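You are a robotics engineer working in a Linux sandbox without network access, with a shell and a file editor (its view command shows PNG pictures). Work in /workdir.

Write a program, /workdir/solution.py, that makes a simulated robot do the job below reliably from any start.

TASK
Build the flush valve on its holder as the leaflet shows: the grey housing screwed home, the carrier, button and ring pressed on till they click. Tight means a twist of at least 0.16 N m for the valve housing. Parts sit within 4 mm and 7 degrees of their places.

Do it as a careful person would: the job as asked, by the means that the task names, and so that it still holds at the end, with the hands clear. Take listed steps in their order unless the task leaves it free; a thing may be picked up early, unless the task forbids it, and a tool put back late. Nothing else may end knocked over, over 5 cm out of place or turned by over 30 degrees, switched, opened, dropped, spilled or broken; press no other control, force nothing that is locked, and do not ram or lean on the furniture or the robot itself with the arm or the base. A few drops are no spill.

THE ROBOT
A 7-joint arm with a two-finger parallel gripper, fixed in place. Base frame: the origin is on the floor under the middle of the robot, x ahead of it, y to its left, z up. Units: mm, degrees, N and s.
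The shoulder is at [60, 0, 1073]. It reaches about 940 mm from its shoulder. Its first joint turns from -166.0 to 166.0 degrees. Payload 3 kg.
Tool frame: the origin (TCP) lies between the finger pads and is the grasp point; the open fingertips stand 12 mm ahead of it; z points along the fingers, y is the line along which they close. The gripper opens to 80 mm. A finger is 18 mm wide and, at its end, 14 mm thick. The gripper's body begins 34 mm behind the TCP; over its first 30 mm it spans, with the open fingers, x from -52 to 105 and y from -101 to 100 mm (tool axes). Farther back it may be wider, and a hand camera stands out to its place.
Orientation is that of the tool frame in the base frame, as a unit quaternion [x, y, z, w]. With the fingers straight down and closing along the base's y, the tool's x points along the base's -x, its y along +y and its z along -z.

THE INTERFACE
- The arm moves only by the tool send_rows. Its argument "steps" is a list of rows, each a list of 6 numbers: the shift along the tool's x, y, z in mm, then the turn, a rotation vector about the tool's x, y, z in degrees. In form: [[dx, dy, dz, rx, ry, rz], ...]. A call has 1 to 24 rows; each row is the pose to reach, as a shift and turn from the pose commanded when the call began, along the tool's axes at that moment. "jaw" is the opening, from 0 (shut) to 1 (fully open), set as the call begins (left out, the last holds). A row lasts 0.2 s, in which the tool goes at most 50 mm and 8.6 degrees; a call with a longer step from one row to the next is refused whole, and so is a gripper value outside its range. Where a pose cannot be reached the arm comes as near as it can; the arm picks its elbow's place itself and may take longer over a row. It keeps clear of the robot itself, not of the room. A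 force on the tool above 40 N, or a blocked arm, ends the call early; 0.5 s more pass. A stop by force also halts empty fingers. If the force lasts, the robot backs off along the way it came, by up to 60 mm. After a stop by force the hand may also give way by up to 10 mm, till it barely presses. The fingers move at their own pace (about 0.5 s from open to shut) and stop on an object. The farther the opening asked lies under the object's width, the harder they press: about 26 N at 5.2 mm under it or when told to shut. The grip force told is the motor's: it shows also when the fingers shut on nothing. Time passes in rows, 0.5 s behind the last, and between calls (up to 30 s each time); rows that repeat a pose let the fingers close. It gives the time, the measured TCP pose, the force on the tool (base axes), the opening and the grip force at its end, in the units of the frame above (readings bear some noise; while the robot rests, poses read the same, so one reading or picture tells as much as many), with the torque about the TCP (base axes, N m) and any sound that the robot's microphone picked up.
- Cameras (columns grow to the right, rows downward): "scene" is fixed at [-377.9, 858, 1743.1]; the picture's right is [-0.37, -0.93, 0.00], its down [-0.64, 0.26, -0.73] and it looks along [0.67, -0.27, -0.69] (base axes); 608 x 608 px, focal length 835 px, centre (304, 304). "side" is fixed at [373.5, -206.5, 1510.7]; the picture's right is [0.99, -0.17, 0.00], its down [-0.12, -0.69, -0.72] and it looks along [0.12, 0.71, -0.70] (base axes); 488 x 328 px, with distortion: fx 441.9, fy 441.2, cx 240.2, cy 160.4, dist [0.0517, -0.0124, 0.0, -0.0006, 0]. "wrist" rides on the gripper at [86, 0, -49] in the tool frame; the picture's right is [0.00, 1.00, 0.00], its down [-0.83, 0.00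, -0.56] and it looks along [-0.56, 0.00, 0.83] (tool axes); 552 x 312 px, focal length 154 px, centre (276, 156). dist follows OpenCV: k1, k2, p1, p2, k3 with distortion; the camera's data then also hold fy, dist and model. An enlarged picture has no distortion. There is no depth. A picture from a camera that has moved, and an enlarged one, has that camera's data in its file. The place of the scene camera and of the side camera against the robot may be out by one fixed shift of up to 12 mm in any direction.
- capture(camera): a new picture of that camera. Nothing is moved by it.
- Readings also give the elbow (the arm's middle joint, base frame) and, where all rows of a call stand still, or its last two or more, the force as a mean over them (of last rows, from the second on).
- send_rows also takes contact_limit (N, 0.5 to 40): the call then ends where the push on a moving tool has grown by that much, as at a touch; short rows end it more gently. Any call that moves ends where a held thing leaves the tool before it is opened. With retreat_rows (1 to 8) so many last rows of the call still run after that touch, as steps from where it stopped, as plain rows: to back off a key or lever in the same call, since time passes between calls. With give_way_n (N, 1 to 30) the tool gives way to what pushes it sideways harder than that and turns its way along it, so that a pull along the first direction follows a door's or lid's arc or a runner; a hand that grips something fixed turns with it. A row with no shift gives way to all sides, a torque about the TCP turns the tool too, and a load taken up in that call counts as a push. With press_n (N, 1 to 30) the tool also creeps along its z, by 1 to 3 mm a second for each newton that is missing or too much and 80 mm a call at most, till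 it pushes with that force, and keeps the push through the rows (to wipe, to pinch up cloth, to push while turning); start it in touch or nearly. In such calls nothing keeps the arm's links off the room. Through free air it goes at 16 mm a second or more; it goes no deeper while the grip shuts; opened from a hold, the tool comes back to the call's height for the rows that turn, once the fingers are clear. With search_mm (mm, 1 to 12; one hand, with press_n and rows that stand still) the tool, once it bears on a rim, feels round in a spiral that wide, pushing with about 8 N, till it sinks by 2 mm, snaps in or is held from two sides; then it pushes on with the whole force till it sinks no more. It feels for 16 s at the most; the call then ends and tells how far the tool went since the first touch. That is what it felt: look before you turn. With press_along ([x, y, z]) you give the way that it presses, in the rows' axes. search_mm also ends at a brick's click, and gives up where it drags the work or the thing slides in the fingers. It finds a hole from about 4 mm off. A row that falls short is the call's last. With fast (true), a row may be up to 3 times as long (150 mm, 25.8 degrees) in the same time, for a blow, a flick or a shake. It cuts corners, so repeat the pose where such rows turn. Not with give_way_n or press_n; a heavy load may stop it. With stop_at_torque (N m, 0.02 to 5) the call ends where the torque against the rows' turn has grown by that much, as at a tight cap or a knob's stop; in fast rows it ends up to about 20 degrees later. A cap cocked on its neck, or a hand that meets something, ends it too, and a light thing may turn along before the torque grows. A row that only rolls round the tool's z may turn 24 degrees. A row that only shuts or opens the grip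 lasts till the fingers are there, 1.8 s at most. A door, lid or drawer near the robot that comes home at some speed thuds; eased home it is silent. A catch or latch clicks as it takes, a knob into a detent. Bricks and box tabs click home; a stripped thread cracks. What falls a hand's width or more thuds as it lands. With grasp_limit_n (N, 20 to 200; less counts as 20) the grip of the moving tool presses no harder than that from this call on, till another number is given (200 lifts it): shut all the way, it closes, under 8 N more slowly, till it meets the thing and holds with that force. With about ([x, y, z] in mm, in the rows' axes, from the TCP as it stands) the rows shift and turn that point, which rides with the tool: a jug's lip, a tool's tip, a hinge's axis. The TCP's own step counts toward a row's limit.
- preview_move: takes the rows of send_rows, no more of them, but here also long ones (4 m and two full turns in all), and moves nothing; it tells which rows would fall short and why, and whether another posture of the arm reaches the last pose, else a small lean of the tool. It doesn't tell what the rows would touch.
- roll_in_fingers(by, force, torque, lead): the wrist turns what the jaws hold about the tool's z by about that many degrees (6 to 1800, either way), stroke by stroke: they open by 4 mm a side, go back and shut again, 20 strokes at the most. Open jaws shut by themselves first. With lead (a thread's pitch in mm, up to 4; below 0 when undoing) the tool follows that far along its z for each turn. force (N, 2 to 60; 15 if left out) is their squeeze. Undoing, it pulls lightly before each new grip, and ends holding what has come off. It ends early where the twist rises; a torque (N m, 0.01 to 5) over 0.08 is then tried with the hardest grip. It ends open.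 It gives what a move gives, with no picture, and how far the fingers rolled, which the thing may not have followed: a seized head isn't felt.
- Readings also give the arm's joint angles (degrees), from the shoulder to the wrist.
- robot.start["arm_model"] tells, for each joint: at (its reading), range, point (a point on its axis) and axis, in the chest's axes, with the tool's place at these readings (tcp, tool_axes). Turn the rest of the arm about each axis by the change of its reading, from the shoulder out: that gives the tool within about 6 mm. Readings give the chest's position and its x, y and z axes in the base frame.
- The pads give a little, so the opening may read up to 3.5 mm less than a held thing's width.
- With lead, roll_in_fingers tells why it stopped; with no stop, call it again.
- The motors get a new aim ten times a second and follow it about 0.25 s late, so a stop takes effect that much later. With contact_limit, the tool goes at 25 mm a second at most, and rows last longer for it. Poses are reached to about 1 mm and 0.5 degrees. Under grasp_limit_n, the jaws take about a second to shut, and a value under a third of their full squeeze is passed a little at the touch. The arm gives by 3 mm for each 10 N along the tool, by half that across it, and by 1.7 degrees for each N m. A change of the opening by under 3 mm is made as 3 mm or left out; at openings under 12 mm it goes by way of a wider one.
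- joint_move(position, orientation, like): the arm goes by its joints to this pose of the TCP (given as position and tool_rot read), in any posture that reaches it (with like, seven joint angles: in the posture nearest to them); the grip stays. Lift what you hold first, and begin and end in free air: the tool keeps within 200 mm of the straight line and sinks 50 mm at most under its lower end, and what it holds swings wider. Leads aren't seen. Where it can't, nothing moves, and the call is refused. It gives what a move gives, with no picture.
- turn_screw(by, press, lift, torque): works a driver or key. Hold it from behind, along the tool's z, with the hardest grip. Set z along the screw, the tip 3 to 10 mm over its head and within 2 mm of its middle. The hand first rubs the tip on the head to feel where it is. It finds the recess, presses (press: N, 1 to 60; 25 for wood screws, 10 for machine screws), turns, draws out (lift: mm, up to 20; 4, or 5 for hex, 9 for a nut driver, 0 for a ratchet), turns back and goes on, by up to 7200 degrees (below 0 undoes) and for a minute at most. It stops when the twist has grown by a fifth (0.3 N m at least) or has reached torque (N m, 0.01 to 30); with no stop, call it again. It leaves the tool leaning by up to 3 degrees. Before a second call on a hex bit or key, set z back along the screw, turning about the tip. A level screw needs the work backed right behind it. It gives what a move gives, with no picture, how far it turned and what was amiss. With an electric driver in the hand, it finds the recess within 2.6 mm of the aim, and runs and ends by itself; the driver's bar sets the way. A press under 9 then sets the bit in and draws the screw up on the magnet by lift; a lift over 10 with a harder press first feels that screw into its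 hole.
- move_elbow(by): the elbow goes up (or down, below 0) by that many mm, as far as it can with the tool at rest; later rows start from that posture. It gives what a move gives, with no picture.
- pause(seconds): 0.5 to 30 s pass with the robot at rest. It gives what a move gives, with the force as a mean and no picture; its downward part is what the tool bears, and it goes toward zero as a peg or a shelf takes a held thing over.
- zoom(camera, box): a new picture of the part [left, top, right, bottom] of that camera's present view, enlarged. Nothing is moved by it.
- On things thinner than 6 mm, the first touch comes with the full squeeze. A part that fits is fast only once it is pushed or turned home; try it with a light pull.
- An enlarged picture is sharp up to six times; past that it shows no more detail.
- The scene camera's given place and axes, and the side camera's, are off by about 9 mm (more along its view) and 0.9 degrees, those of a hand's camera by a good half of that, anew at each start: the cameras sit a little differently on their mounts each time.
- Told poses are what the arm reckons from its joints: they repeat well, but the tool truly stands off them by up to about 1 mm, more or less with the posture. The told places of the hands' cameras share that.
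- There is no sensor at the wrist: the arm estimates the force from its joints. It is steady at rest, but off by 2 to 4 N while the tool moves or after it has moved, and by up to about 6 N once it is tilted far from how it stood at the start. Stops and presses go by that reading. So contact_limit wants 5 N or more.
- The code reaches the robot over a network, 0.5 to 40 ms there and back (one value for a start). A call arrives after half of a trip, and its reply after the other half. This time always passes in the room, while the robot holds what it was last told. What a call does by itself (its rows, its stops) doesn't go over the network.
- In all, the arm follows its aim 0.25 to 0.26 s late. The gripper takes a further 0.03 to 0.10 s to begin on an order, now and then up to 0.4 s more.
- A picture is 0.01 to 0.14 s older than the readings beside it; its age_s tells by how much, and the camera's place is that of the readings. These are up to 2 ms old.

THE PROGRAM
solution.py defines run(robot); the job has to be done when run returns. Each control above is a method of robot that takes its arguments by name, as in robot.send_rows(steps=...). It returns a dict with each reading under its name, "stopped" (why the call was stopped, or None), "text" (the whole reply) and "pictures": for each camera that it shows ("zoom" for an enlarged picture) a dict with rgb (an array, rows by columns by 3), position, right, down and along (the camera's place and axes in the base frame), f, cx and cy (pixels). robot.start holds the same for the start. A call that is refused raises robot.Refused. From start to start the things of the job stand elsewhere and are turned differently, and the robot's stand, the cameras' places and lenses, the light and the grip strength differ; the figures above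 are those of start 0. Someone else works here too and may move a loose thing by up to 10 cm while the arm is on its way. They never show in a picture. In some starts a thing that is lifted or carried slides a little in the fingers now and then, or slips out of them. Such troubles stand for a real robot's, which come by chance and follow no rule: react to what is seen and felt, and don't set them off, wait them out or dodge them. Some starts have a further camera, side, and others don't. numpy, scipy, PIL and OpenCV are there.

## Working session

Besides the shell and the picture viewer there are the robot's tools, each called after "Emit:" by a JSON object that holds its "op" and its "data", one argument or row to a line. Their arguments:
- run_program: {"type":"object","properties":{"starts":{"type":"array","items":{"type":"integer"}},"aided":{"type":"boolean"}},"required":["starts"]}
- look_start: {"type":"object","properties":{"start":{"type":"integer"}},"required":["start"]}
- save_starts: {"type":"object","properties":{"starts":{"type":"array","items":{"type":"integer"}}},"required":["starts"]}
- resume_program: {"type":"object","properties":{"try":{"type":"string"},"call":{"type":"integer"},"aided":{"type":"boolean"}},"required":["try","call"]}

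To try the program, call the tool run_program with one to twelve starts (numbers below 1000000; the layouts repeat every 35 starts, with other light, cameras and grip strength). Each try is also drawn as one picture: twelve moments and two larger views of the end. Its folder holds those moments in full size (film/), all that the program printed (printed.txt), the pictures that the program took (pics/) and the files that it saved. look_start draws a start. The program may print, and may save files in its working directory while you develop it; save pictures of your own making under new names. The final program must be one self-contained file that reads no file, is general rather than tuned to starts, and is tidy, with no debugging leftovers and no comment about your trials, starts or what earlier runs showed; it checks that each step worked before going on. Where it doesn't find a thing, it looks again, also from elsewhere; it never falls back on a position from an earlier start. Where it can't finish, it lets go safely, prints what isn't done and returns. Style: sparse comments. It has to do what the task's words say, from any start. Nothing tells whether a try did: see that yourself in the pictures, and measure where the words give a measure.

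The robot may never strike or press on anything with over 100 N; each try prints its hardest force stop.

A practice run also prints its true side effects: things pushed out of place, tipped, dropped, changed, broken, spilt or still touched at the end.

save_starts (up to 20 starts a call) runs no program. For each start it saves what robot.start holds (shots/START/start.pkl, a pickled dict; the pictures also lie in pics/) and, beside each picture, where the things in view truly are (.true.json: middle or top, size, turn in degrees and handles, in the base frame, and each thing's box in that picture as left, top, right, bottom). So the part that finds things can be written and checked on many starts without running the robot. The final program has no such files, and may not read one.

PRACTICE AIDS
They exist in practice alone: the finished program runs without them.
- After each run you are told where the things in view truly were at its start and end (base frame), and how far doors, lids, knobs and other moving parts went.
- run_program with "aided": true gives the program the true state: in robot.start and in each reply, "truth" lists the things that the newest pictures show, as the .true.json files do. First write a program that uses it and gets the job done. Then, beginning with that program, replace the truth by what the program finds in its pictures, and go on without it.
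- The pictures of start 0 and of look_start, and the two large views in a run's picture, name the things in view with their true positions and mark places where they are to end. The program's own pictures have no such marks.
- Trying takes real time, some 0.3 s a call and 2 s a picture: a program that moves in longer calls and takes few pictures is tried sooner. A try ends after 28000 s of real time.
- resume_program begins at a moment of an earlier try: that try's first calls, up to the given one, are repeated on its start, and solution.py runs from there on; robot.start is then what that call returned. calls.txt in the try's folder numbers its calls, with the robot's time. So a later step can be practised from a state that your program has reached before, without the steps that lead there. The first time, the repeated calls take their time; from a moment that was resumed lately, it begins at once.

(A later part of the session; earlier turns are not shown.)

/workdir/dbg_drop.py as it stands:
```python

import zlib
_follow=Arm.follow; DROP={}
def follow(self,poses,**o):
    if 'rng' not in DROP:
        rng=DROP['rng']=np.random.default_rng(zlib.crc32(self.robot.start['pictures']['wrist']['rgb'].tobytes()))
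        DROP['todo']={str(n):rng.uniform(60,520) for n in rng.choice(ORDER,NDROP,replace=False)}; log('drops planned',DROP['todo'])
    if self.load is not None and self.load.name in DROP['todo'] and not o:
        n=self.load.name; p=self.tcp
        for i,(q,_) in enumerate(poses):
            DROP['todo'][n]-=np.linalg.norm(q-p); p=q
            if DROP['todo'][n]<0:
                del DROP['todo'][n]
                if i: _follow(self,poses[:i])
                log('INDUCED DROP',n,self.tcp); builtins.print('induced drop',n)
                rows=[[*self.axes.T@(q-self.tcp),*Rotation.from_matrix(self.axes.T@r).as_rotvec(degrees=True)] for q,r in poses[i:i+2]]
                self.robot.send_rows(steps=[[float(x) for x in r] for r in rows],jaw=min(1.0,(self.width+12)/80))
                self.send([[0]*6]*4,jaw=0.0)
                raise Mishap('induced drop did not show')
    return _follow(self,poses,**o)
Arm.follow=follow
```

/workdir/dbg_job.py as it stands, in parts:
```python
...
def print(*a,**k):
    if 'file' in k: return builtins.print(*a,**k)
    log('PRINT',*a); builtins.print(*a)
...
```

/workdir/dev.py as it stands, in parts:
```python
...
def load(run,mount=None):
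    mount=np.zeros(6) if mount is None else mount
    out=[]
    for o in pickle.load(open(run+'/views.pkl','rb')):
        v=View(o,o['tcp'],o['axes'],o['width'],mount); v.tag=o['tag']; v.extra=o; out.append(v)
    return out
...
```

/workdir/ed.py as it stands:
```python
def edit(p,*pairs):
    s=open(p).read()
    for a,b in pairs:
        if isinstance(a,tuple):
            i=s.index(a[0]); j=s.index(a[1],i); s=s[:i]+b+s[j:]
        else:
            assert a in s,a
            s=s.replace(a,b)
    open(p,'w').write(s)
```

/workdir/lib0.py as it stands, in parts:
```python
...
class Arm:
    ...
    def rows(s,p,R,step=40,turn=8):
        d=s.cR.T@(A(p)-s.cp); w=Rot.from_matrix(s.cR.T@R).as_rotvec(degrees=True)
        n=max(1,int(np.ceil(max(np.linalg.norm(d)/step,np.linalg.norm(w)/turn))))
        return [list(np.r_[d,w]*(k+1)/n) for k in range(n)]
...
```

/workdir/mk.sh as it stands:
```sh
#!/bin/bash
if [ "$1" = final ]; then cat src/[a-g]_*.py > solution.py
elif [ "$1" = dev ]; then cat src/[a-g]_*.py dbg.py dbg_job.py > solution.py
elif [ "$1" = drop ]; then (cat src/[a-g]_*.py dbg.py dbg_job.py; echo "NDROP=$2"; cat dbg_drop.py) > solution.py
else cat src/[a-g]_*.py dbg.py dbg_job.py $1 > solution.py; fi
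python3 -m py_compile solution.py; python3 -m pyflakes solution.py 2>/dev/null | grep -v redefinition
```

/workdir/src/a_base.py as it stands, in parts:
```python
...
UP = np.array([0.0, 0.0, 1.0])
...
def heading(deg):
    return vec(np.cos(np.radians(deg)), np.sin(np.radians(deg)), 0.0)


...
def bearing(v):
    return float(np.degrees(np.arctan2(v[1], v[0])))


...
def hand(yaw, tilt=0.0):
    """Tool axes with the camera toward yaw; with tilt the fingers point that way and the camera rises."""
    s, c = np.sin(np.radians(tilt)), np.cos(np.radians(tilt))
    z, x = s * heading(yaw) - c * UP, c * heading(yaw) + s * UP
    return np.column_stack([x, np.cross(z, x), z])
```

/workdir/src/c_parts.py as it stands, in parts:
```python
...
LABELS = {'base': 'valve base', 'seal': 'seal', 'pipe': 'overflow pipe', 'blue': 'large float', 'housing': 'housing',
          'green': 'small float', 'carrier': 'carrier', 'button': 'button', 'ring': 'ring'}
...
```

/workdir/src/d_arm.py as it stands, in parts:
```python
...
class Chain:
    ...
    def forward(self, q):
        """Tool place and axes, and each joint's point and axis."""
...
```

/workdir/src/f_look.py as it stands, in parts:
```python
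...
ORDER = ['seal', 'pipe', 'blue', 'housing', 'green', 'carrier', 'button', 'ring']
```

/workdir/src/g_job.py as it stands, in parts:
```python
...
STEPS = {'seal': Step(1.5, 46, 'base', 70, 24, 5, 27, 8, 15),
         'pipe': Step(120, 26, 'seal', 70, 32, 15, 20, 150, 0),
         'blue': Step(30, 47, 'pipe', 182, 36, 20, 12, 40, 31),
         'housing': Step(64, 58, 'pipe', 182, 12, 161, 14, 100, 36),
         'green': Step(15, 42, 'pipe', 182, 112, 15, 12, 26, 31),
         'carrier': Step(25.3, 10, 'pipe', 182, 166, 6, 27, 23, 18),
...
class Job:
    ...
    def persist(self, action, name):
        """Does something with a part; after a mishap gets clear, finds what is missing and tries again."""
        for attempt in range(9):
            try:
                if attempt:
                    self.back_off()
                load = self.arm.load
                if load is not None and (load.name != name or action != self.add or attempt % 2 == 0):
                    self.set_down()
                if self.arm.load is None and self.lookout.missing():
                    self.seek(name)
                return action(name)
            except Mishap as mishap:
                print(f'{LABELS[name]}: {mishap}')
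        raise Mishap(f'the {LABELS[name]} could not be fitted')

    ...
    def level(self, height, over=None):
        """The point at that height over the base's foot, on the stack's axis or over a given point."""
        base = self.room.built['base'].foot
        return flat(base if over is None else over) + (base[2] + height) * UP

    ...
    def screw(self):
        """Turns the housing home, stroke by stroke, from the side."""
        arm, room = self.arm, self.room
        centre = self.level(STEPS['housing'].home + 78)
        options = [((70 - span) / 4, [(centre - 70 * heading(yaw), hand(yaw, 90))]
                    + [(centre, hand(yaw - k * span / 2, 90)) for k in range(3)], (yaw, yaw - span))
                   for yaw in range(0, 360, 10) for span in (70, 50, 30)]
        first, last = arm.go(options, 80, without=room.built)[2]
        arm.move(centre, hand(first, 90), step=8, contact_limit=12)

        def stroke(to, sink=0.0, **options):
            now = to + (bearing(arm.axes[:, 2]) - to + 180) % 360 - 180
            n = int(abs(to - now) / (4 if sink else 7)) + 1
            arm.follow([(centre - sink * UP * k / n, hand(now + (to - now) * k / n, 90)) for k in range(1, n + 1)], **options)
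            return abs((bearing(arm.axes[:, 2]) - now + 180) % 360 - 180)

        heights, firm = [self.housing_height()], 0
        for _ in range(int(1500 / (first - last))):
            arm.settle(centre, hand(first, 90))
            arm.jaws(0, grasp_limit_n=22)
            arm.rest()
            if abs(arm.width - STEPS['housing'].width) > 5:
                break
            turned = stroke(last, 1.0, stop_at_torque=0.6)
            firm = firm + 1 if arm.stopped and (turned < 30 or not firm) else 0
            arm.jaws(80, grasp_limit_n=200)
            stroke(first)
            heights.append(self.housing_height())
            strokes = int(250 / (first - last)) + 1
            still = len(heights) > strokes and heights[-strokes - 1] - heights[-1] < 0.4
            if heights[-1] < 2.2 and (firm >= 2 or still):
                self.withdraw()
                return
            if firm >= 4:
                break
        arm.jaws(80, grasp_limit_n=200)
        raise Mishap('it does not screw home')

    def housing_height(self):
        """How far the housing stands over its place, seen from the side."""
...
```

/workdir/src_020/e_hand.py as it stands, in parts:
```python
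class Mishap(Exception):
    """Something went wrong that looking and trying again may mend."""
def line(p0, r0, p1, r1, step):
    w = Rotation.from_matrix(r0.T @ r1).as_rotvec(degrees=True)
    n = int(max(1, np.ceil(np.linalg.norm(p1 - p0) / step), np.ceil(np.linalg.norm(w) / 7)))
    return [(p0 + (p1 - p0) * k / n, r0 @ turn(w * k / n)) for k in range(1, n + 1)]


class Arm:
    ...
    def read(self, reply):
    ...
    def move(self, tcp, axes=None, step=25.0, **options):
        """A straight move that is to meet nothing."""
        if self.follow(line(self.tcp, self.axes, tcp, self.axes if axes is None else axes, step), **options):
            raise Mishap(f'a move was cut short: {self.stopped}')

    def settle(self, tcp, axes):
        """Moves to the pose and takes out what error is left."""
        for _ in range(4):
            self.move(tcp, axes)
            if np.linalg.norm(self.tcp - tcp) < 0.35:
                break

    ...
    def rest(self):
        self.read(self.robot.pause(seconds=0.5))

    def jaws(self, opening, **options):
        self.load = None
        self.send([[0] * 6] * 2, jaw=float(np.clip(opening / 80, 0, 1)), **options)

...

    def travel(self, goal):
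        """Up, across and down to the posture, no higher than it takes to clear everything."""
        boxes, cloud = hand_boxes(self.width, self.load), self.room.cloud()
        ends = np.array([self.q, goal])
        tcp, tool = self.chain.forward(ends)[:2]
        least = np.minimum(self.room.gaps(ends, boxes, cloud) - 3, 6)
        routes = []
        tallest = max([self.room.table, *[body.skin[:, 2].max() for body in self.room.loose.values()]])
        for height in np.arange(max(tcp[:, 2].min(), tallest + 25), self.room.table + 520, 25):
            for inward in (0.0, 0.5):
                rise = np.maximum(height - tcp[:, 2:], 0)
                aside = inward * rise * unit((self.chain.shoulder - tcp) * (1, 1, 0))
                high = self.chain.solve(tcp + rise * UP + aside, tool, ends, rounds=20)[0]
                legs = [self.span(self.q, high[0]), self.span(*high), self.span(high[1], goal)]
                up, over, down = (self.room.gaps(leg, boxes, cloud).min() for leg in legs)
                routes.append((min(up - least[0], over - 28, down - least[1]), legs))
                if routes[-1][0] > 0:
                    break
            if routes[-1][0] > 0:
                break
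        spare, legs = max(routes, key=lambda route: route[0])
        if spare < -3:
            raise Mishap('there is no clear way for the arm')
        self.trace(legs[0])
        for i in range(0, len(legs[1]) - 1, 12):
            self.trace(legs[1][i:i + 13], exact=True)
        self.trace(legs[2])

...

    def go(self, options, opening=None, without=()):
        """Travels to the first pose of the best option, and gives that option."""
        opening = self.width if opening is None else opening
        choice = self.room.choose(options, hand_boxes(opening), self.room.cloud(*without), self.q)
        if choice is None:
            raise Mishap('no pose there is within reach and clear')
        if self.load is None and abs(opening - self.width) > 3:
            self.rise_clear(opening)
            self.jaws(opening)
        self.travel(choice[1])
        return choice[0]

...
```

```bash
cd /workdir && for s in 15 5; do echo == $s; grep -E "PRINT|locate|set_down|  ! |grasp|shut force" runs/024_start$s/log.txt | cut -c1-200; done
```

```text
== 15
[120s 107r #106] grasp ring direct False w 48.7 ff 27.8 tilt 12 [ 27.1  67.3  -1.1  53.6 -12.   54.2  68.5]
[122s 110r #107]    ! send_rows [788.8, 333.7, 915.4] [27.2, 55.5, -0.9, 57.4, -11.1, 61.7, 66.7] stopped in row 6: the held thing left the tool; the commanded pose is now the measured one {'heard': '
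[122s 110r #107] PRINT ring: the ring slipped out of the fingers
[162s 140r #141] locate ring [788.26 331.77 746.23] True (3, 0.81, array([788.85, 332.1 , 746.2 ]), array([0., 0., 1.]))
[194s 157r #162] grasp ring direct False w 49.0 ff 28.0 tilt 12 [28.4 64.5 -4.1 59.8 -6.9 47.9 51.6]
[199s 161r #164]    ! send_rows [724.7, 230.0, 914.1] [33.1, 36.7, -14.1, 91.1, -4.4, 51.3, 84.7] stopped in row 6: the held thing left the tool; the commanded pose is now the measured one {'heard': '
[199s 161r #164] PRINT ring: the ring slipped out of the fingers
[235s 189r #197] locate ring [722.75 223.31 746.23] True (3, 0.9, array([722.57, 223.07, 746.31]), array([0., 0., 1.]))
[270s 206r #220] grasp seal direct True w 43.4 ff 28.1 tilt 0 [  72.2   65.1    8.4   57.2   -9.2   58.1 -131.2]
[392s 311r #329] grasp pipe direct True w 26.0 ff 28.7 tilt 0 [  59.7   27.5    9.1  105.2   -5.3   47.6 -131.8]
[395s 313r #330]    ! send_rows [398.2, 567.9, 948.9] [52.4, 27.0, 7.8, 99.7, -4.2, 53.8, -137.7] stopped in row 6: the held thing left the tool; the commanded pose is now the measured one {}
[395s 313r #330] PRINT overflow pipe: the overflow pipe slipped out of the fingers
[419s 334r #354] locate pipe [366.05 579.17 814.73] True (3, 0.68, array([366.28, 579.47, 813.64]), array([0., 0., 1.]))
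[444s 347r #374] grasp pipe direct True w 26.0 ff 28.3 tilt 0 [  56.4   28.7    6.6  103.3   -4.4   48.2 -131.9]
[500s 390r #426] grasp blue direct True w 45.9 ff 28.2 tilt 0 [  63.2   60.6    5.8   60.6   -6.    58.9 -132.8]
[556s 440r #470] grasp housing direct True w 57.7 ff 28.0 tilt 7 [ 34.1  59.3   1.5  64.6   7.   57.9 -19.2]
[651s 517r #530]    ! send_rows [508.7, 509.2, 847.6] [25.7, 41.9, 14.9, 116.8, 141.2, 66.4, 5.6] stopped in row 18: the torque grew by the amount asked; the commanded pose is now the measured one {}
[694s 546r #560]    ! send_rows [508.5, 509.1, 848.2] [21.4, 45.0, 16.1, 111.2, 119.6, 67.4, 15.1] stopped in row 14: the torque grew by the amount asked; the commanded pose is now the measured one {}
[770s 601r #614]    ! send_rows [508.6, 509.4, 847.6] [14.6, 49.4, 22.0, 105.7, 102.6, 66.7, 21.2] stopped in row 12: the torque grew by the amount asked; the commanded pose is now the measured one {}
[781s 608r #625]    ! send_rows [508.4, 509.4, 847.7] [19.3, 65.4, 16.2, 73.4, 65.9, 92.8, 44.1] stopped in row 3: the torque grew by the amount asked; the commanded pose is now the measured one {}
[808s 625r #651] grasp green direct True w 41.2 ff 28.4 tilt 0 [ 28.5  32.5  -0.5 115.4   1.   32.3  59.1]
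[859s 662r #695] grasp carrier direct True w 8.7 ff 28.2 tilt 0 [ 52.9  25.5   1.2 126.2  -1.   28.   60.9]
[891s 713r #723]    ! send_rows [509.3, 510.2, 960.6] [49.8, 28.7, -1.2, 95.1, -0.1, 55.4, 49.0]  {'heard': 'snap'}
[915s 730r #746] grasp button direct True w 22.3 ff 28.0 tilt 0 [40.9 42.5 -4.9 99.1  5.4 38.5 56.7]
[944s 773r #774]    ! send_rows [508.8, 509.5, 962.4] [49.1, 28.5, -0.7, 95.0, 0.8, 55.8, 48.0]  {'heard': 'snap'}
[967s 792r #794] grasp ring direct True w 49.3 ff 28.0 tilt 0 [26.7 47.9 -9.7 89.3 11.  43.7 53.6]
[1007s 848r #831]    ! send_rows [508.9, 509.8, 962.3] [48.3, 28.8, 0.4, 94.4, -0.2, 56.6, 48.7]  {'heard': 'snap'}
[1012s 856r #836] PRINT The flush valve is built.
== 5
[107s 98r #96] grasp housing direct True w 58.0 ff 39.1 tilt 7 [  0.1  53.8   1.1  74.5   6.8  55.  -31.4]
[134s 122r #119] set_down [ 680.3 -285.7  819.6]
[162s 140r #142] grasp button direct True w 21.8 ff 39.1 tilt 0 [  -4.9   49.2    1.6   86.2   -2.3   44.6 -163.7]
[192s 169r #166] set_down [650.1 424.8 804.7]
[201s 175r #174] PRINT seal: it is not where it was
[243s 200r #211] locate seal [715.94 271.97 743.94] True (3, 0.97, array([715.74, 271.68, 743.65]), array([-0.,  0.,  1.]))
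[268s 213r #231] grasp seal direct True w 42.5 ff 38.7 tilt 0 [ 22.4  49.5   0.   85.9   0.3  44.9 -30.6]
[390s 322r #341] grasp pipe direct True w 25.8 ff 38.9 tilt 0 [ -6.   47.3  -4.6  70.8   4.1  61.8 -61.9]
[443s 364r #388]    ! send_rows [719.6, 186.8, 821.3] [12.8, 42.5, 3.5, 94.1, -3.7, 43.7, -57.8] stopped in row 5: the held thing left the tool; the commanded pose is now the measured one {}
[443s 364r #388] PRINT large float: the large float slipped out of the fingers
[475s 385r #418] locate blue [753.22 181.76 759.94] True (3, 0.97, array([760.77, 178.7 , 763.1 ]), array([-0.98,  0.2 ,  0.  ]))
[500s 399r #438] grasp blue direct False w 45.8 ff 38.8 tilt 19 [   8.7   61.6    4.    59.9   10.1   73.1 -162.5]
[558s 443r #490] locate blue [751.39 228.94 759.94] True (3, 0.96, array([751.4 , 229.16, 759.57]), array([0., 0., 1.]))
[558s 443r #490] set_down [744.3 235.6 850.3]
[578s 455r #506] grasp blue direct True w 45.8 ff 39.4 tilt 0 [  13.7   49.8    6.    80.7   -5.7   49.8 -132.2]
[634s 496r #551] grasp housing direct True w 58.2 ff 38.1 tilt 0 [-25.9  43.1   0.3  95.2  -0.4  41.7 -47.4]
[756s 592r #629]    ! send_rows [669.3, -0.3, 847.3] [-25.0, 36.6, 12.3, 128.4, 133.0, 74.2, 6.2] stopped in row 18: the torque grew by the amount asked; the commanded pose is now the measured one {}
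[847s 655r #695]    ! send_rows [669.0, -0.8, 847.3] [-31.5, 39.1, 16.3, 123.9, 117.2, 72.2, 10.9] stopped in row 16: the torque grew by the amount asked; the commanded pose is now the measured one {}
[856s 660r #703]    ! send_rows [670.3, -2.1, 848.3] [-26.8, 60.6, 9.4, 80.0, 61.1, 103.4, 38.7] stopped in row 3: the torque grew by the amount asked; the commanded pose is now the measured one {}
[884s 677r #729] grasp green direct True w 40.8 ff 39.6 tilt 1 [-25.7  29.6  -5.2 120.8   5.   30.3  71.5]
[933s 728r #771] grasp carrier direct True w 9.0 ff 38.8 tilt 0 [ 26.2  34.9  -0.3 108.9   1.   36.3  74.4]
[964s 777r #800]    ! send_rows [670.4, 0.2, 960.3] [1.3, 17.6, -1.6, 112.2, 1.7, 49.9, 88.6]  {'heard': 'snap'}
[990s 796r #822] grasp button direct True w 22.0 ff 39.2 tilt 0 [35.3 52.5  0.6 79.9 -0.6 47.6 60.2]
[1022s 842r #852]    ! send_rows [670.6, 0.6, 962.7] [1.2, 17.4, -1.3, 112.1, 1.2, 50.2, 74.1]  {'heard': 'snap'}
[1046s 861r #875] grasp ring direct True w 49.0 ff 38.5 tilt 0 [ -7.7  31.7  -6.3 119.6   5.9  29.1  56.6]
[1081s 915r #908]    ! send_rows [670.8, 0.7, 963.5] [2.8, 17.7, -2.9, 111.4, 1.0, 51.4, 74.2]  {'heard': 'snap'}
[1086s 922r #913] PRINT The flush valve is built.
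```

```bash
cd /workdir && sed -n 672,690p runs/024_start4/calls.txt | tr '\n' ';'; echo; python3 - <<'E'
import glob
import numpy as np
d=[]
for f in glob.glob('runs/024_start*/calls.txt'):
    L=[l.split() for l in open(f) if l[0].isdigit()]
    for a,b in zip(L,L[1:]):
        if b[3].startswith('joint_move'): d.append(float(b[1])-float(a[1]))
print(np.percentile(d,[0,10,25,50,75,90,100]),len(d))
import pickle
s=pickle.load(open(glob.glob('shots/*/start.pkl')[0],'rb')); print(s['arm_model']['range'])
E
grep -n "joint_move" exp*.py | head
```

```text
672 829.9 s pause;673 831.4 s send_rows;674 832.4 s pause;675 832.4 s zoom;676 838.6 s send_rows;677 839.5 s send_rows;678 842.4 s send_rows;679 845.1 s joint_move;680 848.0 s send_rows;681 849.0 s pause;682 852.4 s send_rows;683 855.3 s send_rows;684 857.0 s joint_move;685 857.7 s send_rows;686 858.7 s pause;687 858.7 s zoom;688 859.7 s send_rows;689 860.4 s send_rows;690 861.1 s send_rows;
[1.   1.   1.1  1.2  1.3  1.52 2.8 ] 159
[[-164.0, 164.0], [-99.0, 99.0], [-164.0, 164.0], [6.0, 174.0], [-164.0, 164.0], [-33.0, 179.0], [-209.0, 119.0]]
```

```bash
cd /workdir && python3 - <<'E'
from ed import edit
edit('src/e_hand.py',
('''    def travel(self, goal):
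        """Up, across and down to the posture, no higher than it takes to clear everything."""
''','''    def route(self, goal):
        """Postures up, across and down to the goal, no higher than it takes to clear everything."""
'''),
(("        self.trace(legs[0])","    def go(self"),'''        return legs

    def travel(self, goal):
        """Rows leave the elbow to the arm, so on the way across its posture is set right every few rows."""
        for stride in (12, 4, 2):
            up, over, down = self.route(goal)
            self.trace(up)
            try:
                for i in range(0, len(over) - 1, stride):
                    self.trace(over[i:i + stride + 1], exact=True)
            except self.robot.Refused:
                continue
            return self.trace(down)
        raise Mishap('the arm finds no way there')

    def trace(self, path, exact=False):
        """Takes the tool along a path of postures; with exact, the elbow too is brought to the last one."""
        if np.abs(path[-1] - path[0]).max() < 0.3:
            return
        tcp, tool = self.chain.forward(path)[:2]
        poses = line(self.tcp, self.axes, tcp[1], tool[1], 45) + list(zip(tcp[2:], tool[2:]))
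        if not self.follow(poses) and exact and np.abs(self.q - path[-1]).max() > 12:
            self.read(self.robot.joint_move(position=tcp[-1].tolist(), like=path[-1].tolist(),
                                            orientation=Rotation.from_matrix(tool[-1]).as_quat().tolist()))
        if self.stopped:
            raise Mishap(f'a move was cut short: {self.stopped}')

'''))
edit('src/g_job.py',
(("        centre = self.level(STEPS['housing'].home + 78)","            heights.append(self.housing_height())"),'''        centre = self.level(STEPS['housing'].home + 78)

        def pose(yaw, back=3.0, sink=0.0):
            return centre - back * heading(yaw) - sink * UP, hand(yaw, 90)

        def stroke(to, pace, back, sink, **options):
            now = to + (bearing(arm.axes[:, 2]) - to + 180) % 360 - 180
            shares = np.linspace(0, 1, int(abs(to - now) / pace) + 2)[1:]
            arm.follow([pose(now + (to - now) * k, back, sink * k) for k in shares], **options)
            return abs((bearing(arm.axes[:, 2]) - now + 180) % 360 - 180)

        options = [((70 - span) / 4, [pose(yaw, 70)] + [pose(yaw - k * span / 2) for k in range(3)], (yaw, yaw - span))
                   for yaw in range(0, 360, 10) for span in (70, 50, 30)]
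        first, last = arm.go(options, 80, without=room.built)[2]
        arm.move(*pose(first), step=8, contact_limit=12)
        heights, firm = [self.housing_height()], 0
        for _ in range(int(1500 / (first - last))):
            arm.settle(*pose(first))
            arm.jaws(0, grasp_limit_n=22)
            arm.rest()
            if abs(arm.width - STEPS['housing'].width) > 5:
                break
            turned = stroke(last, 4, 3, 1, stop_at_torque=0.6)
            firm = firm + 1 if arm.stopped and (turned < 30 or not firm) else 0
            arm.jaws(80, grasp_limit_n=200)
            stroke(first, 5, 9, 0)
'''),
("""            except Mishap as mishap:
                print(f'{LABELS[name]}: {mishap}')""","""            except (Mishap, self.arm.robot.Refused) as mishap:
                print(f'{LABELS[name]}: {mishap}')"""),
("""        except Mishap as mishap:
            print(f'while leaving""","""        except (Mishap, self.arm.robot.Refused) as mishap:
            print(f'while leaving"""))
edit('dbg_drop.py',("{str(n):rng.uniform(60,520) for n in rng.choice(ORDER,NDROP,replace=False)}","{str(n):rng.uniform(70,330) for n in ['pipe',*rng.choice(ORDER,NDROP-1,replace=False)]}"))
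E
./mk.sh drop 3; grep -n "def screw" -A45 src/g_job.py | head -60
```

```text
447:    def screw(self):
448-        """Turns the housing home, stroke by stroke, from the side."""
449-        arm, room = self.arm, self.room
450-        centre = self.level(STEPS['housing'].home + 78)
451-
452-        def pose(yaw, back=3.0, sink=0.0):
453-            return centre - back * heading(yaw) - sink * UP, hand(yaw, 90)
454-
455-        def stroke(to, pace, back, sink, **options):
456-            now = to + (bearing(arm.axes[:, 2]) - to + 180) % 360 - 180
457-            shares = np.linspace(0, 1, int(abs(to - now) / pace) + 2)[1:]
458-            arm.follow([pose(now + (to - now) * k, back, sink * k) for k in shares], **options)
459-            return abs((bearing(arm.axes[:, 2]) - now + 180) % 360 - 180)
460-
461-        options = [((70 - span) / 4, [pose(yaw, 70)] + [pose(yaw - k * span / 2) for k in range(3)], (yaw, yaw - span))
462-                   for yaw in range(0, 360, 10) for span in (70, 50, 30)]
463-        first, last = arm.go(options, 80, without=room.built)[2]
464-        arm.move(*pose(first), step=8, contact_limit=12)
465-        heights, firm = [self.housing_height()], 0
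466-        for _ in range(int(1500 / (first - last))):
467-            arm.settle(*pose(first))
468-            arm.jaws(0, grasp_limit_n=22)
469-            arm.rest()
470-            if abs(arm.width - STEPS['housing'].width) > 5:
471-                break
472-            turned = stroke(last, 4, 3, 1, stop_at_torque=0.6)
473-            firm = firm + 1 if arm.stopped and (turned < 30 or not firm) else 0
474-            arm.jaws(80, grasp_limit_n=200)
475-            stroke(first, 5, 9, 0)
476-            heights.append(self.housing_height())
477-            strokes = int(250 / (first - last)) + 1
478-            still = len(heights) > strokes and heights[-strokes - 1] - heights[-1] < 0.4
479-            if heights[-1] < 2.2 and (firm >= 2 or still):
480-                self.withdraw()
481-                return
482-            if firm >= 4:
483-                break
484-        arm.jaws(80, grasp_limit_n=200)
485-        raise Mishap('it does not screw home')
486-
487-    def housing_height(self):
488-        """How far the housing stands over its place, seen from the side."""
489-        home, others = Body('housing', self.level(STEPS['housing'].home)), self.room.bodies('housing')
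490-        self.arm.rest()
491-        view = self.arm.close_up(home, 6, low=50, high=116)
492-        seen = max((search(view, home.shifted(h * UP), 1.5, others) for h in range(0, 14)), key=lambda pair: pair[1])[0]
```

Emit:
{"op": "run_program", "data": {
  "starts": [11,14,16,17,18,19],
  "aided": true
}}

```text
start 11: the program ran to its end; ended at 965 s after 811 calls; force stops 0; side effects: none; picture: runs/025_start11/film.png
truly, at the start (base frame, mm): valve seal middle [176.0, 566.0, 744.0], turned 158.0 degrees; overflow pipe middle [250.0, 460.0, 815.0], turned -128.0 degrees; large float middle [390.0, 654.0, 760.0], turned -36.0 degrees; small float middle [656.0, 161.0, 753.0], turned -125.0 degrees; valve housing middle [621.0, 319.0, 769.0], turned -57.0 degrees; button carrier middle [524.0, 557.0, 757.0], turned -174.0 degrees; half flush button middle [345.0, 376.0, 749.0], turned 3.0 degrees; full flush ring middle [645.0, 474.0, 746.0], turned 142.0 degrees
truly, at the end (base frame, mm): valve seal middle [403.0, 474.0, 786.0], turned 36.0 degrees; overflow pipe middle [403.0, 474.0, 865.0], turned -135.0 degrees; large float middle [403.0, 473.0, 814.0], turned -53.0 degrees; small float middle [403.0, 474.0, 883.0], turned -95.0 degrees; valve housing middle [403.0, 474.0, 820.0], turned -119.0 degrees; button carrier middle [403.0, 474.0, 941.0], turned -161.0 degrees; half flush button middle [403.0, 474.0, 956.0], turned -65.0 degrees; full flush ring middle [403.0, 474.0, 954.0], turned 117.0 degrees
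carrier: it is not where it was
induced drop seal
seal: the seal slipped out of the fingers
The flush valve is built.

start 14: the program ran to its end; ended at 850 s after 716 calls; force stops 0; side effects: none; picture: runs/025_start14/film.png
truly, at the start (base frame, mm): valve seal middle [232.0, 558.0, 744.0], turned -19.0 degrees; overflow pipe middle [473.0, 343.0, 815.0], turned 46.0 degrees; large float middle [273.0, 474.0, 760.0], turned 145.0 degrees; small float middle [546.0, 130.0, 753.0], turned -17.0 degrees; valve housing middle [709.0, 368.0, 769.0], turned 114.0 degrees; button carrier middle [373.0, 633.0, 757.0], turned 52.0 degrees; half flush button middle [573.0, 297.0, 749.0], turned 71.0 degrees; full flush ring middle [450.0, 251.0, 746.0], turned 61.0 degrees
truly, at the end (base frame, mm): valve seal middle [403.0, 474.0, 786.0], turned -45.0 degrees; overflow pipe middle [403.0, 474.0, 865.0], turned 54.0 degrees; large float middle [403.0, 474.0, 814.0], turned 116.0 degrees; small float middle [403.0, 474.0, 883.0], turned 12.0 degrees; valve housing middle [403.0, 474.0, 820.0], turned 91.0 degrees; button carrier middle [403.0, 474.0, 941.0], turned 63.0 degrees; half flush button middle [403.0, 474.0, 956.0], turned 117.0 degrees; full flush ring middle [403.0, 474.0, 954.0], turned 159.0 degrees
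induced drop pipe
overflow pipe: the overflow pipe slipped out of the fingers
induced drop green
small float: the small float slipped out of the fingers
The flush valve is built.

start 16: the program ran to its end; ended at 1243 s after 880 calls; force stops 0; side effects: none; picture: runs/025_start16/film.png
truly, at the start (base frame, mm): valve seal middle [466.0, 402.0, 744.0], turned 112.0 degrees; overflow pipe middle [370.0, 707.0, 815.0], turned 51.0 degrees; large float middle [251.0, 814.0, 760.0], turned 154.0 degrees; small float middle [652.0, 265.0, 753.0], turned -25.0 degrees; valve housing middle [543.0, 587.0, 769.0], turned -69.0 degrees; button carrier middle [253.0, 606.0, 757.0], turned 64.0 degrees; half flush button middle [271.0, 469.0, 749.0], turned 28.0 degrees; full flush ring middle [349.0, 335.0, 746.0], turned -83.0 degrees
truly, at the end (base frame, mm): valve seal middle [466.0, 402.0, 744.0], turned 112.0 degrees; overflow pipe middle [370.0, 707.0, 815.0], turned 51.0 degrees; large float middle [621.0, 411.0, 760.0], turned 161.0 degrees; small float middle [652.0, 265.0, 753.0], turned -25.0 degrees; valve housing middle [543.0, 587.0, 769.0], turned -69.0 degrees; button carrier middle [240.0, 616.0, 757.0], turned 56.0 degrees; half flush button middle [305.0, 454.0, 752.0], turned 136.0 degrees; full flush ring middle [349.0, 335.0, 746.0], turned -83.0 degrees
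induced drop button
button: the button slipped out of the fingers
button: the fingers did not close on it rightly
button: the arm finds no way there
button: the arm finds no way there
button: the arm finds no way there
button: the arm finds no way there
button: the arm finds no way there
button: the arm finds no way there
button: the arm finds no way there
the button could not be fitted. Not done: seal, overflow pipe, large float, housing, small float, carrier, button, ring
while leaving: the arm finds no way there

start 17: the program ran to its end; ended at 164 s after 150 calls; force stops 0; side effects: none; picture: runs/025_start17/film.png
truly, at the start (base frame, mm): valve seal middle [355.0, 252.0, 744.0], turned 22.0 degrees; overflow pipe middle [357.0, 568.0, 815.0], turned 38.0 degrees; large float middle [156.0, 585.0, 760.0], turned 45.0 degrees; small float middle [394.0, 623.0, 753.0], turned -118.0 degrees; valve housing middle [502.0, 499.0, 769.0], turned -158.0 degrees; button carrier middle [246.0, 538.0, 757.0], turned 88.0 degrees; half flush button middle [536.0, 324.0, 749.0], turned -58.0 degrees; full flush ring middle [653.0, 243.0, 746.0], turned 120.0 degrees
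truly, at the end (base frame, mm): valve seal middle [355.0, 252.0, 744.0], turned 22.0 degrees; overflow pipe middle [357.0, 568.0, 815.0], turned 38.0 degrees; large float middle [156.0, 585.0, 760.0], turned 45.0 degrees; small float middle [394.0, 623.0, 753.0], turned -118.0 degrees; valve housing middle [502.0, 499.0, 769.0], turned -158.0 degrees; button carrier middle [246.0, 538.0, 757.0], turned 88.0 degrees; half flush button middle [536.0, 324.0, 749.0], turned -58.0 degrees; full flush ring middle [653.0, 243.0, 746.0], turned 120.0 degrees
seal: the arm finds no way there
seal: a move was cut short: stopped in row 1: the arm was blocked (arm near the robot's body); the commanded pose is now the measured one
seal: a move was cut short: stopped in row 1: the arm was blocked (arm near the robot's body); the commanded pose is now the measured one
seal: the arm finds no way there
seal: a move was cut short: stopped in row 1: the arm was blocked (arm near the robot's body); the commanded pose is now the measured one
seal: the arm finds no way there
seal: a move was cut short: stopped in row 4: the arm was blocked (arm near the robot's body); the commanded pose is now the measured one
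seal: a move was cut short: stopped in row 1: the arm was blocked (arm near the robot's body); the commanded pose is now the measured one
seal: a move was cut short: stopped in row 1: the arm was blocked (arm near the robot's body); the commanded pose is now the measured one
the seal could not be fitted. Not done: seal, overflow pipe, large float, housing, small float, carrier, button, ring

start 18: the program ran to its end; ended at 1386 s after 1121 calls; force stops 0; side effects: none; picture: runs/025_start18/film.png
truly, at the start (base frame, mm): valve seal middle [795.0, 470.0, 744.0], turned -125.0 degrees; overflow pipe middle [581.0, 450.0, 815.0], turned -153.0 degrees; large float middle [543.0, 317.0, 760.0], turned -60.0 degrees; small float middle [562.0, 172.0, 753.0], turned -131.0 degrees; valve housing middle [736.0, 27.0, 769.0], turned -25.0 degrees; button carrier middle [690.0, 390.0, 757.0], turned -148.0 degrees; half flush button middle [558.0, 34.0, 749.0], turned 51.0 degrees; full flush ring middle [723.0, -139.0, 746.0], turned -50.0 degrees
truly, at the end (base frame, mm): valve seal middle [671.0, 150.0, 786.0], turned -31.0 degrees; overflow pipe middle [670.0, 150.0, 865.0], turned -131.0 degrees; large float middle [670.0, 150.0, 814.0], turned -39.0 degrees; small float middle [670.0, 150.0, 883.0], turned -153.0 degrees; valve housing middle [670.0, 150.0, 820.0], turned -4.0 degrees; button carrier middle [670.0, 150.0, 941.0], turned -135.0 degrees; half flush button middle [670.0, 150.0, 956.0], turned 91.0 degrees; full flush ring middle [670.0, 150.0, 954.0], turned 7.0 degrees
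induced drop pipe
overflow pipe: the overflow pipe slipped out of the fingers
overflow pipe: the overflow pipe slipped out of the fingers
large float: the large float is not where it was
induced drop housing
housing: the housing slipped out of the fingers
induced drop green
small float: the small float slipped out of the fingers
ring: the ring slipped out of the fingers
The flush valve is built.

start 19: the program ran to its end; ended at 1200 s after 967 calls; force stops 0; side effects: none; picture: runs/025_start19/film.png
truly, at the start (base frame, mm): valve seal middle [204.0, 655.0, 744.0], turned -11.0 degrees; overflow pipe middle [-6.0, 746.0, 815.0], turned -175.0 degrees; large float middle [198.0, 414.0, 760.0], turned 144.0 degrees; small float middle [367.0, 261.0, 753.0], turned -89.0 degrees; valve housing middle [480.0, 175.0, 769.0], turned 57.0 degrees; button carrier middle [179.0, 517.0, 757.0], turned -133.0 degrees; half flush button middle [458.0, 419.0, 749.0], turned 67.0 degrees; full flush ring middle [538.0, 294.0, 746.0], turned 158.0 degrees
truly, at the end (base frame, mm): valve seal middle [332.0, 474.0, 786.0], turned -42.0 degrees; overflow pipe middle [332.0, 474.0, 865.0], turned -52.0 degrees; large float middle [332.0, 473.0, 814.0], turned 121.0 degrees; small float middle [332.0, 474.0, 883.0], turned -16.0 degrees; valve housing middle [332.0, 474.0, 820.0], turned -142.0 degrees; button carrier middle [332.0, 474.0, 941.0], turned -122.0 degrees; half flush button middle [332.0, 474.0, 956.0], turned 112.0 degrees; full flush ring middle [332.0, 474.0, 954.0], turned -145.0 degrees
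seal: the seal slipped out of the fingers
overflow pipe: the overflow pipe slipped out of the fingers
overflow pipe: the overflow pipe slipped out of the fingers
housing: it does not go on
housing: it does not go on
carrier: the carrier slipped out of the fingers
ring: the ring slipped out of the fingers
The flush valve is built.
```

```bash
cd /workdir; cut -c1-230 runs/025_start17/log.txt | head -40; echo; grep -v -E "check_load|lower" runs/025_start16/log.txt | cut -c1-220 | sed -n 4,34p
```

```text
[0s 0r #0] drops planned {'pipe': 157.88508124348644, 'button': 129.7952707541246, 'blue': 143.99017423901947}
[39s 53r #47] search_table [] {'housing': ([501.0, 500.0, 769.0], [-0.4, 0.9, 0.0])}
[81s 71r #74] explore mount [-4.94  1.33 -4.76  0.13  0.5   0.48] base [367.31 438.37 758.27] {'blue': [155.0, 587.0], 'green': [394.0, 625.0], 'seal': [354.0, 252.0], 'housing': [501.0, 500.0], 'pipe': [356.0, 568.0], 'carrier': 
[96s 82r #79]    ! send_rows [363.3, 244.7, 990.1] [129.4, 93.4, -110.3, 142.9, 71.9, 107.9, 77.9]  {'out of reach, approached as far as the arm can': "row 5 (row 5: the arm would meet the robot's body; short by 27.0 mm and 5.0 de
[96s 82r #79] REFUSED joint_move it found no way there; nothing moved
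[98s 83r #81]    ! send_rows [364.5, 245.8, 967.3] [129.6, 98.8, -107.7, 144.7, 77.8, 109.6, 78.3]  {'out of reach, approached as far as the arm can': "row 2 (row 2: the arm would meet the robot's body; short by 14.0 mm and 1.0 de
[98s 83r #81] REFUSED joint_move it found no way there; nothing moved
[100s 84r #83]    ! send_rows [364.2, 246.4, 964.8] [129.8, 98.5, -107.4, 144.9, 78.1, 109.3, 78.1]  {'out of reach, approached as far as the arm can': "row 1 (row 1: the arm would meet the robot's body; short by 15.0 mm and 1.0 d
[100s 84r #83] REFUSED joint_move it found no way there; nothing moved
[100s 84r #83] PRINT seal: the arm finds no way there
[104s 86r #86]    ! send_rows [364.4, 246.5, 963.1] [130.1, 98.6, -107.1, 145.2, 78.5, 108.9, 78.5]  {'out of reach, approached as far as the arm can': "row 1 (row 1: the arm would meet the robot's body; short by 14.0 mm and 1.0 d
[104s 86r #86] REFUSED joint_move it found no way there; nothing moved
[106s 87r #88]    ! send_rows [364.1, 246.5, 962.1] [130.2, 98.4, -106.9, 145.2, 78.5, 108.7, 78.3]  {'out of reach, approached as far as the arm can': "row 1 (row 1: the arm would meet the robot's body; short by 14.0 mm and 1.0 d
[106s 87r #88] REFUSED joint_move it found no way there; nothing moved
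[108s 88r #90]    ! send_rows [364.9, 246.7, 962.8] [130.1, 98.2, -107.0, 145.1, 78.4, 108.6, 78.3] stopped in row 1: the arm was blocked (arm near the robot's body); the commanded pose is now the measured one {'out of reach, appr
[108s 88r #90] PRINT seal: a move was cut short: stopped in row 1: the arm was blocked (arm near the robot's body); the commanded pose is now the measured one
[112s 91r #93]    ! send_rows [364.9, 247.0, 961.4] [130.2, 98.1, -106.7, 145.2, 78.5, 108.4, 78.4]  {'out of reach, approached as far as the arm can': "row 1 (row 1: the arm would meet the robot's body; short by 14.0 mm and 1.0 d
[112s 91r #93] REFUSED joint_move it found no way there; nothing moved
[114s 91r #95]    ! send_rows [364.6, 246.2, 961.2] [130.3, 98.0, -106.7, 145.3, 78.5, 108.2, 78.3] stopped in row 1: the arm was blocked (arm near the robot's body); the commanded pose is now the measured one {'out of reach, appr
[114s 91r #95] PRINT seal: a move was cut short: stopped in row 1: the arm was blocked (arm near the robot's body); the commanded pose is now the measured one
[118s 94r #98]    ! send_rows [364.7, 245.8, 961.3] [130.3, 97.9, -106.7, 145.3, 78.4, 108.1, 78.3]  {'out of reach, approached as far as the arm can': "row 1 (row 1: the arm would meet the robot's body; short by 15.0 mm and 1.0 d
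[118s 94r #98] REFUSED joint_move it found no way there; nothing moved
[120s 95r #100]    ! send_rows [365.4, 246.3, 960.6] [130.2, 97.7, -106.5, 145.2, 78.5, 107.9, 78.3]  {'out of reach, approached as far as the arm can': "row 1 (row 1: the arm would meet the robot's body; short by 14.0 mm and 1.0 
[120s 95r #100] REFUSED joint_move it found no way there; nothing moved
[122s 95r #102]    ! send_rows [365.0, 245.7, 959.2] [130.4, 97.6, -106.3, 145.4, 78.6, 107.7, 78.3]  {'out of reach, approached as far as the arm can': "row 1 (row 1: the arm would meet the robot's body; short by 13.0 mm and 1.0 
[122s 95r #102] REFUSED joint_move it found no way there; nothing moved
[122s 95r #102] PRINT seal: the arm finds no way there
[126s 98r #105]    ! send_rows [366.0, 246.4, 959.0] [130.2, 97.2, -106.3, 145.3, 78.7, 107.7, 78.2]  {'out of reach, approached as far as the arm can': "row 1 (row 1: the arm would meet the robot's body; short by 13.0 mm and 1.0 
[126s 98r #105] REFUSED joint_move it found no way there; nothing moved
[127s 98r #106]    ! send_rows [366.0, 246.4, 959.0] [130.2, 97.2, -106.3, 145.3, 78.7, 107.7, 78.2] stopped in row 1: the arm was blocked (arm near the robot's body); the commanded pose is now the measured one {}
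[127s 98r #106] PRINT seal: a move was cut short: stopped in row 1: the arm was blocked (arm near the robot's body); the commanded pose is now the measured one
[131s 100r #109]    ! send_rows [365.8, 245.7, 959.0] [130.2, 97.0, -106.3, 145.3, 78.7, 107.6, 78.2]  {'out of reach, approached as far as the arm can': "row 1 (row 1: the arm would meet the robot's body; short by 14.0 mm and 1.0
[131s 101r #109] REFUSED joint_move it found no way there; nothing moved
[133s 101r #111]    ! send_rows [365.7, 246.7, 960.1] [130.3, 96.9, -106.4, 145.3, 78.5, 107.5, 78.3]  {'out of reach, approached as far as the arm can': "row 1 (row 1: the arm would meet the robot's body; short by 15.0 mm and 1.0
[133s 102r #111] REFUSED joint_move it found no way there; nothing moved
[135s 102r #113]    ! send_rows [365.5, 247.1, 959.1] [130.4, 96.8, -106.2, 145.3, 78.6, 107.3, 78.1]  {'out of reach, approached as far as the arm can': "row 1 (row 1: the arm would meet the robot's body; short by 13.0 mm and 1.0
[135s 102r #113] REFUSED joint_move it found no way there; nothing moved
[135s 102r #113] PRINT seal: the arm finds no way there
[138s 104r #115]    ! send_rows [366.1, 245.8, 962.1] [130.1, 96.5, -106.6, 145.2, 78.1, 107.4, 78.7] stopped in row 4: the arm was blocked (arm near the robot's body); the commanded pose is now the measured one {}
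[138s 104r #115] PRINT seal: a move was cut short: stopped in row 4: the arm was blocked (arm near the robot's body); the commanded pose is now the measured one

[98s 86r #86] sight blue [250.54 813.98 760.08] moved [-1.04 -2.21 -0.  ] 0.99
[103s 88r #90] sight blue [250.66 813.87 760.08] moved [ 0.12 -0.1   0.  ] 1.0
[111s 93r #99] grasp blue direct False w 46.1 ff 26.8 tilt 18 [73.  64.9  6.4 58.1 -7.8 39.6  3. ]
[142s 114r #122] search_table [] {'housing': ([543.0, 587.0, 769.0], [-0.9, -0.4, 0.0])}
[142s 114r #122] set_down [617.1 393.1 831.4]
[156s 123r #131] sight button [271.37 469.16 748.78] moved [-0.38 -0.74  0.  ] 1.0
[161s 125r #135] sight button [271.52 469.36 748.78] moved [0.15 0.2  0.  ] 1.0
[168s 129r #143] grasp button direct True w 22.1 ff 26.9 tilt 0 [ 97.8  28.5 -28.5 131.9  31.3  26.1  -7.3]
[169s 131r #144] INDUCED DROP button [270.4 476.8 855.1]
[170s 131r #145]    ! send_rows [271.0, 472.7, 894.9] [105.4, 14.0, -38.7, 133.6, 14.8, 36.1, 4.5]  {'heard': 'thud'}
[172s 132r #146] PRINT button: the button slipped out of the fingers
[206s 155r #178] locate button [309.4  455.   748.13] False (3, 0.52, array([307.78, 451.6 , 746.37]), array([-0.72,  0.65, -0.25]))
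[237s 174r #197] locate button [305.4  563.   748.13] False (3, 0.3, array([306.46, 565.42, 743.81]), array([-0.68, -0.62, -0.38]))
[266s 193r #215] locate button [417.4  443.   748.13] False (3, 0.41, array([404.66, 433.58, 756.5 ]), array([ 0.64, -0.64, -0.42]))
[296s 212r #234] locate button [285.4  523.   748.13] False (3, 0.17, array([297.21, 517.19, 755.45]), array([-0.68, -0.51, -0.53]))
[338s 237r #265] locate button [453.4  499.   748.13] False (3, 0.13, array([452.39, 480.85, 755.49]), array([-0.81,  0.43,  0.4 ]))
[367s 257r #283] locate button [381.4  423.   748.13] False (3, 0.35, array([383.67, 437.13, 749.06]), array([-0.7 ,  0.71, -0.09]))
[402s 278r #302] locate button [445.4  723.   748.13] False (3, 0.01, array([452.23, 715.32, 761.39]), array([ 0.04, -0.92,  0.38]))
[434s 299r #322] locate button [401.4  711.   748.13] False (3, 0.78, array([393.26, 715.43, 731.43]), array([-0.85, -0.35,  0.39]))
[480s 326r #354] locate button [357.4  591.   748.13] False (3, 0.2, array([356.58, 590.92, 750.83]), array([-0.02,  0.93, -0.38]))
[513s 344r #374] locate button [489.4  599.   748.13] False (3, 0.54, array([500.84, 589.07, 745.51]), array([-0.93, -0.29,  0.21]))
[546s 364r #394] locate button [389.4  467.   748.13] False (3, 0.84, array([394.09, 484.69, 752.75]), array([-0.59,  0.5 ,  0.64]))
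[590s 390r #427] locate button [609.4  579.   748.13] False (3, 0.6, array([597.16, 577.64, 744.73]), array([-0.31,  0.71,  0.63]))
[620s 411r #446] locate button [285.4  595.   748.13] True (3, 0.78, array([272.53, 588.9 , 751.51]), array([-0.62,  0.48,  0.62]))
[620s 411r #446] search_table [] {'housing': ([543.0, 587.0, 769.0], [-0.9, -0.4, 0.0]), 'button': ([273.0, 589.0, 752.0], [-0.6, 0.5, 0.6])}
[644s 424r #458] sight button [272.69 588.71 751.51] moved [ 0.16 -0.19  0.  ] 0.7
[650s 427r #462] sight button [273.09 589.59 751.51] moved [0.4  0.88 0.  ] 0.56
[655s 429r #467] PRINT button: the fingers did not close on it rightly
[693s 459r #502] locate button [309.4  563.   748.13] False (3, 0.15, array([308.77, 565.63, 742.71]), array([-0.66,  0.59,  0.46]))
[721s 480r #519] locate button [309.4  455.   748.13] False (3, 0.59, array([306.05, 454.97, 746.26]), array([ 0.01,  0.34, -0.94]))
[752s 502r #538] locate button [421.4  447.   748.13] False (3, 0.15, array([418.71, 446.73, 758.96]), array([-0.57,  0.75,  0.34]))
```

```bash
cd /workdir && grep -h " grasp " runs/02[345]_start*/log.txt | python3 -c "
import sys,re
import numpy as np
for l in sys.stdin:
    q=np.array(l[l.rindex('[')+1:l.rindex(']')].split(),float)
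    if q[3]>122 : print(l.split()[4],l[l.index('tilt'):].strip())
"
```

```text
pipe tilt 0 [ 39.1  16.3   8.  122.6  -3.6  41.6 -72.6]
button tilt 0 [ 38.1  25.3  -1.5 131.7   2.1  23.3  88.3]
carrier tilt 0 [-61.4  39.6  70.3 149.2 -70.8  39.4  17.9]
carrier tilt 24 [  53.4   16.9   -3.6  136.5    1.5   50.7 -181.1]
carrier tilt 0 [  67.5   25.8   -1.7  126.     2.    28.1 -136.2]
ring tilt 0 [-37.5  29.3  41.3 137.9 -45.9  27.  -27.6]
pipe tilt 0 [ 68.6   4.8   6.4 139.1  -1.5  36.   76.1]
housing tilt 7 [ 49.3  23.7 -12.3 130.   12.4  34.1 -80.3]
green tilt 0 [-25.1  37.2  67.8 149.9 -70.7  36.3   3.1]
blue tilt 0 [  41.5   25.     4.   126.2   -4.2   28.7 -131.7]
button tilt 1 [ 37.1  28.   -2.4 126.3   3.   26.4 -16.8]
green tilt 0 [ 87.3  17.8 -31.4 147.7  29.4  19.   69. ]
ring tilt 0 [ 39.1  28.2  -9.4 126.8  10.4  25.7  82.4]
carrier tilt 0 [ 52.9  25.5   1.2 126.2  -1.   28.   60.9]
housing tilt 14 [ 45.9  15.4 -11.6 143.5  20.4  34.2 -70.2]
button tilt 0 [-66.7 -27.2 136.5 142.5  48.1  24.8  -4.2]
blue tilt 0 [  66.1   16.4    1.2  141.4   -1.5   22.3 -163.8]
ring tilt 0 [ 39.   24.3  -1.9 133.6   1.3  22.3  89.5]
carrier tilt 0 [  68.2   12.9    2.5  148.7   -1.9   18.8 -163.4]
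pipe tilt 0 [ 65.2   2.4   0.9 142.5  -0.6  34.7 -14.1]
housing tilt 7 [ 46.6  17.2   2.9 140.9  -3.   29.2  86. ]
green tilt 0 [ 80.   21.3   2.1 136.2  -2.5  22.6 -43. ]
ring tilt 0 [ 89.8  31.6 -56.5 147.1  62.9  29.   75.9]
pipe tilt 0 [ 70.6   6.   -3.  137.6   0.5  36.3  14.6]
button tilt 0 [  5.8  28.1  40.5 139.  -45.1  25.5  31.8]
pipe tilt 0 [ 40.1  11.5  -0.4 129.7   0.3  38.9  15.1]
blue tilt 0 [ 55.   21.3  10.  133.2  -8.3  25.9  51.6]
green tilt 0 [ 15.9  21.3  -0.8 136.2   0.8  22.5 -45.6]
green tilt 0 [   8.3   23.8    6.4  131.7   -5.9   25.  -161.1]
ring tilt 0 [  81.    27.8  -41.5  140.1   46.4   25.6 -108. ]
button tilt 0 [ 97.8  28.5 -28.5 131.9  31.3  26.1  -7.3]
green tilt 0 [  6.9  24.8  10.9 130.5 -10.7  25.4  52.8]
green tilt 0 [  19.1   22.5    1.   134.2   -0.8   23.7 -179.3]
button tilt 0 [  45.2   29.5  -36.1  134.5   40.    26.6 -163.2]
blue tilt 0 [  62.4   12.     8.   149.3   -5.3   18.5 -176.5]
housing tilt 7 [  32.2   19.   -10.9  138.6   -1.2   28.4 -124. ]
housing tilt 0 [ 19.4  28.3  -5.8 123.    5.   28.7 -49. ]
green tilt 0 [131.1  66.4 -77.1 147.2  87.4  63.1  81.8]
carrier tilt 0 [ 77.5  22.6  -0.5 131.   -0.1  26.4  89.8]
carrier tilt 0 [  76.2   17.     1.5  141.2   -1.2   21.8 -134.3]
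ring tilt 0 [  37.9   29.5   -5.8  123.8    6.3   27.  -139.4]
```

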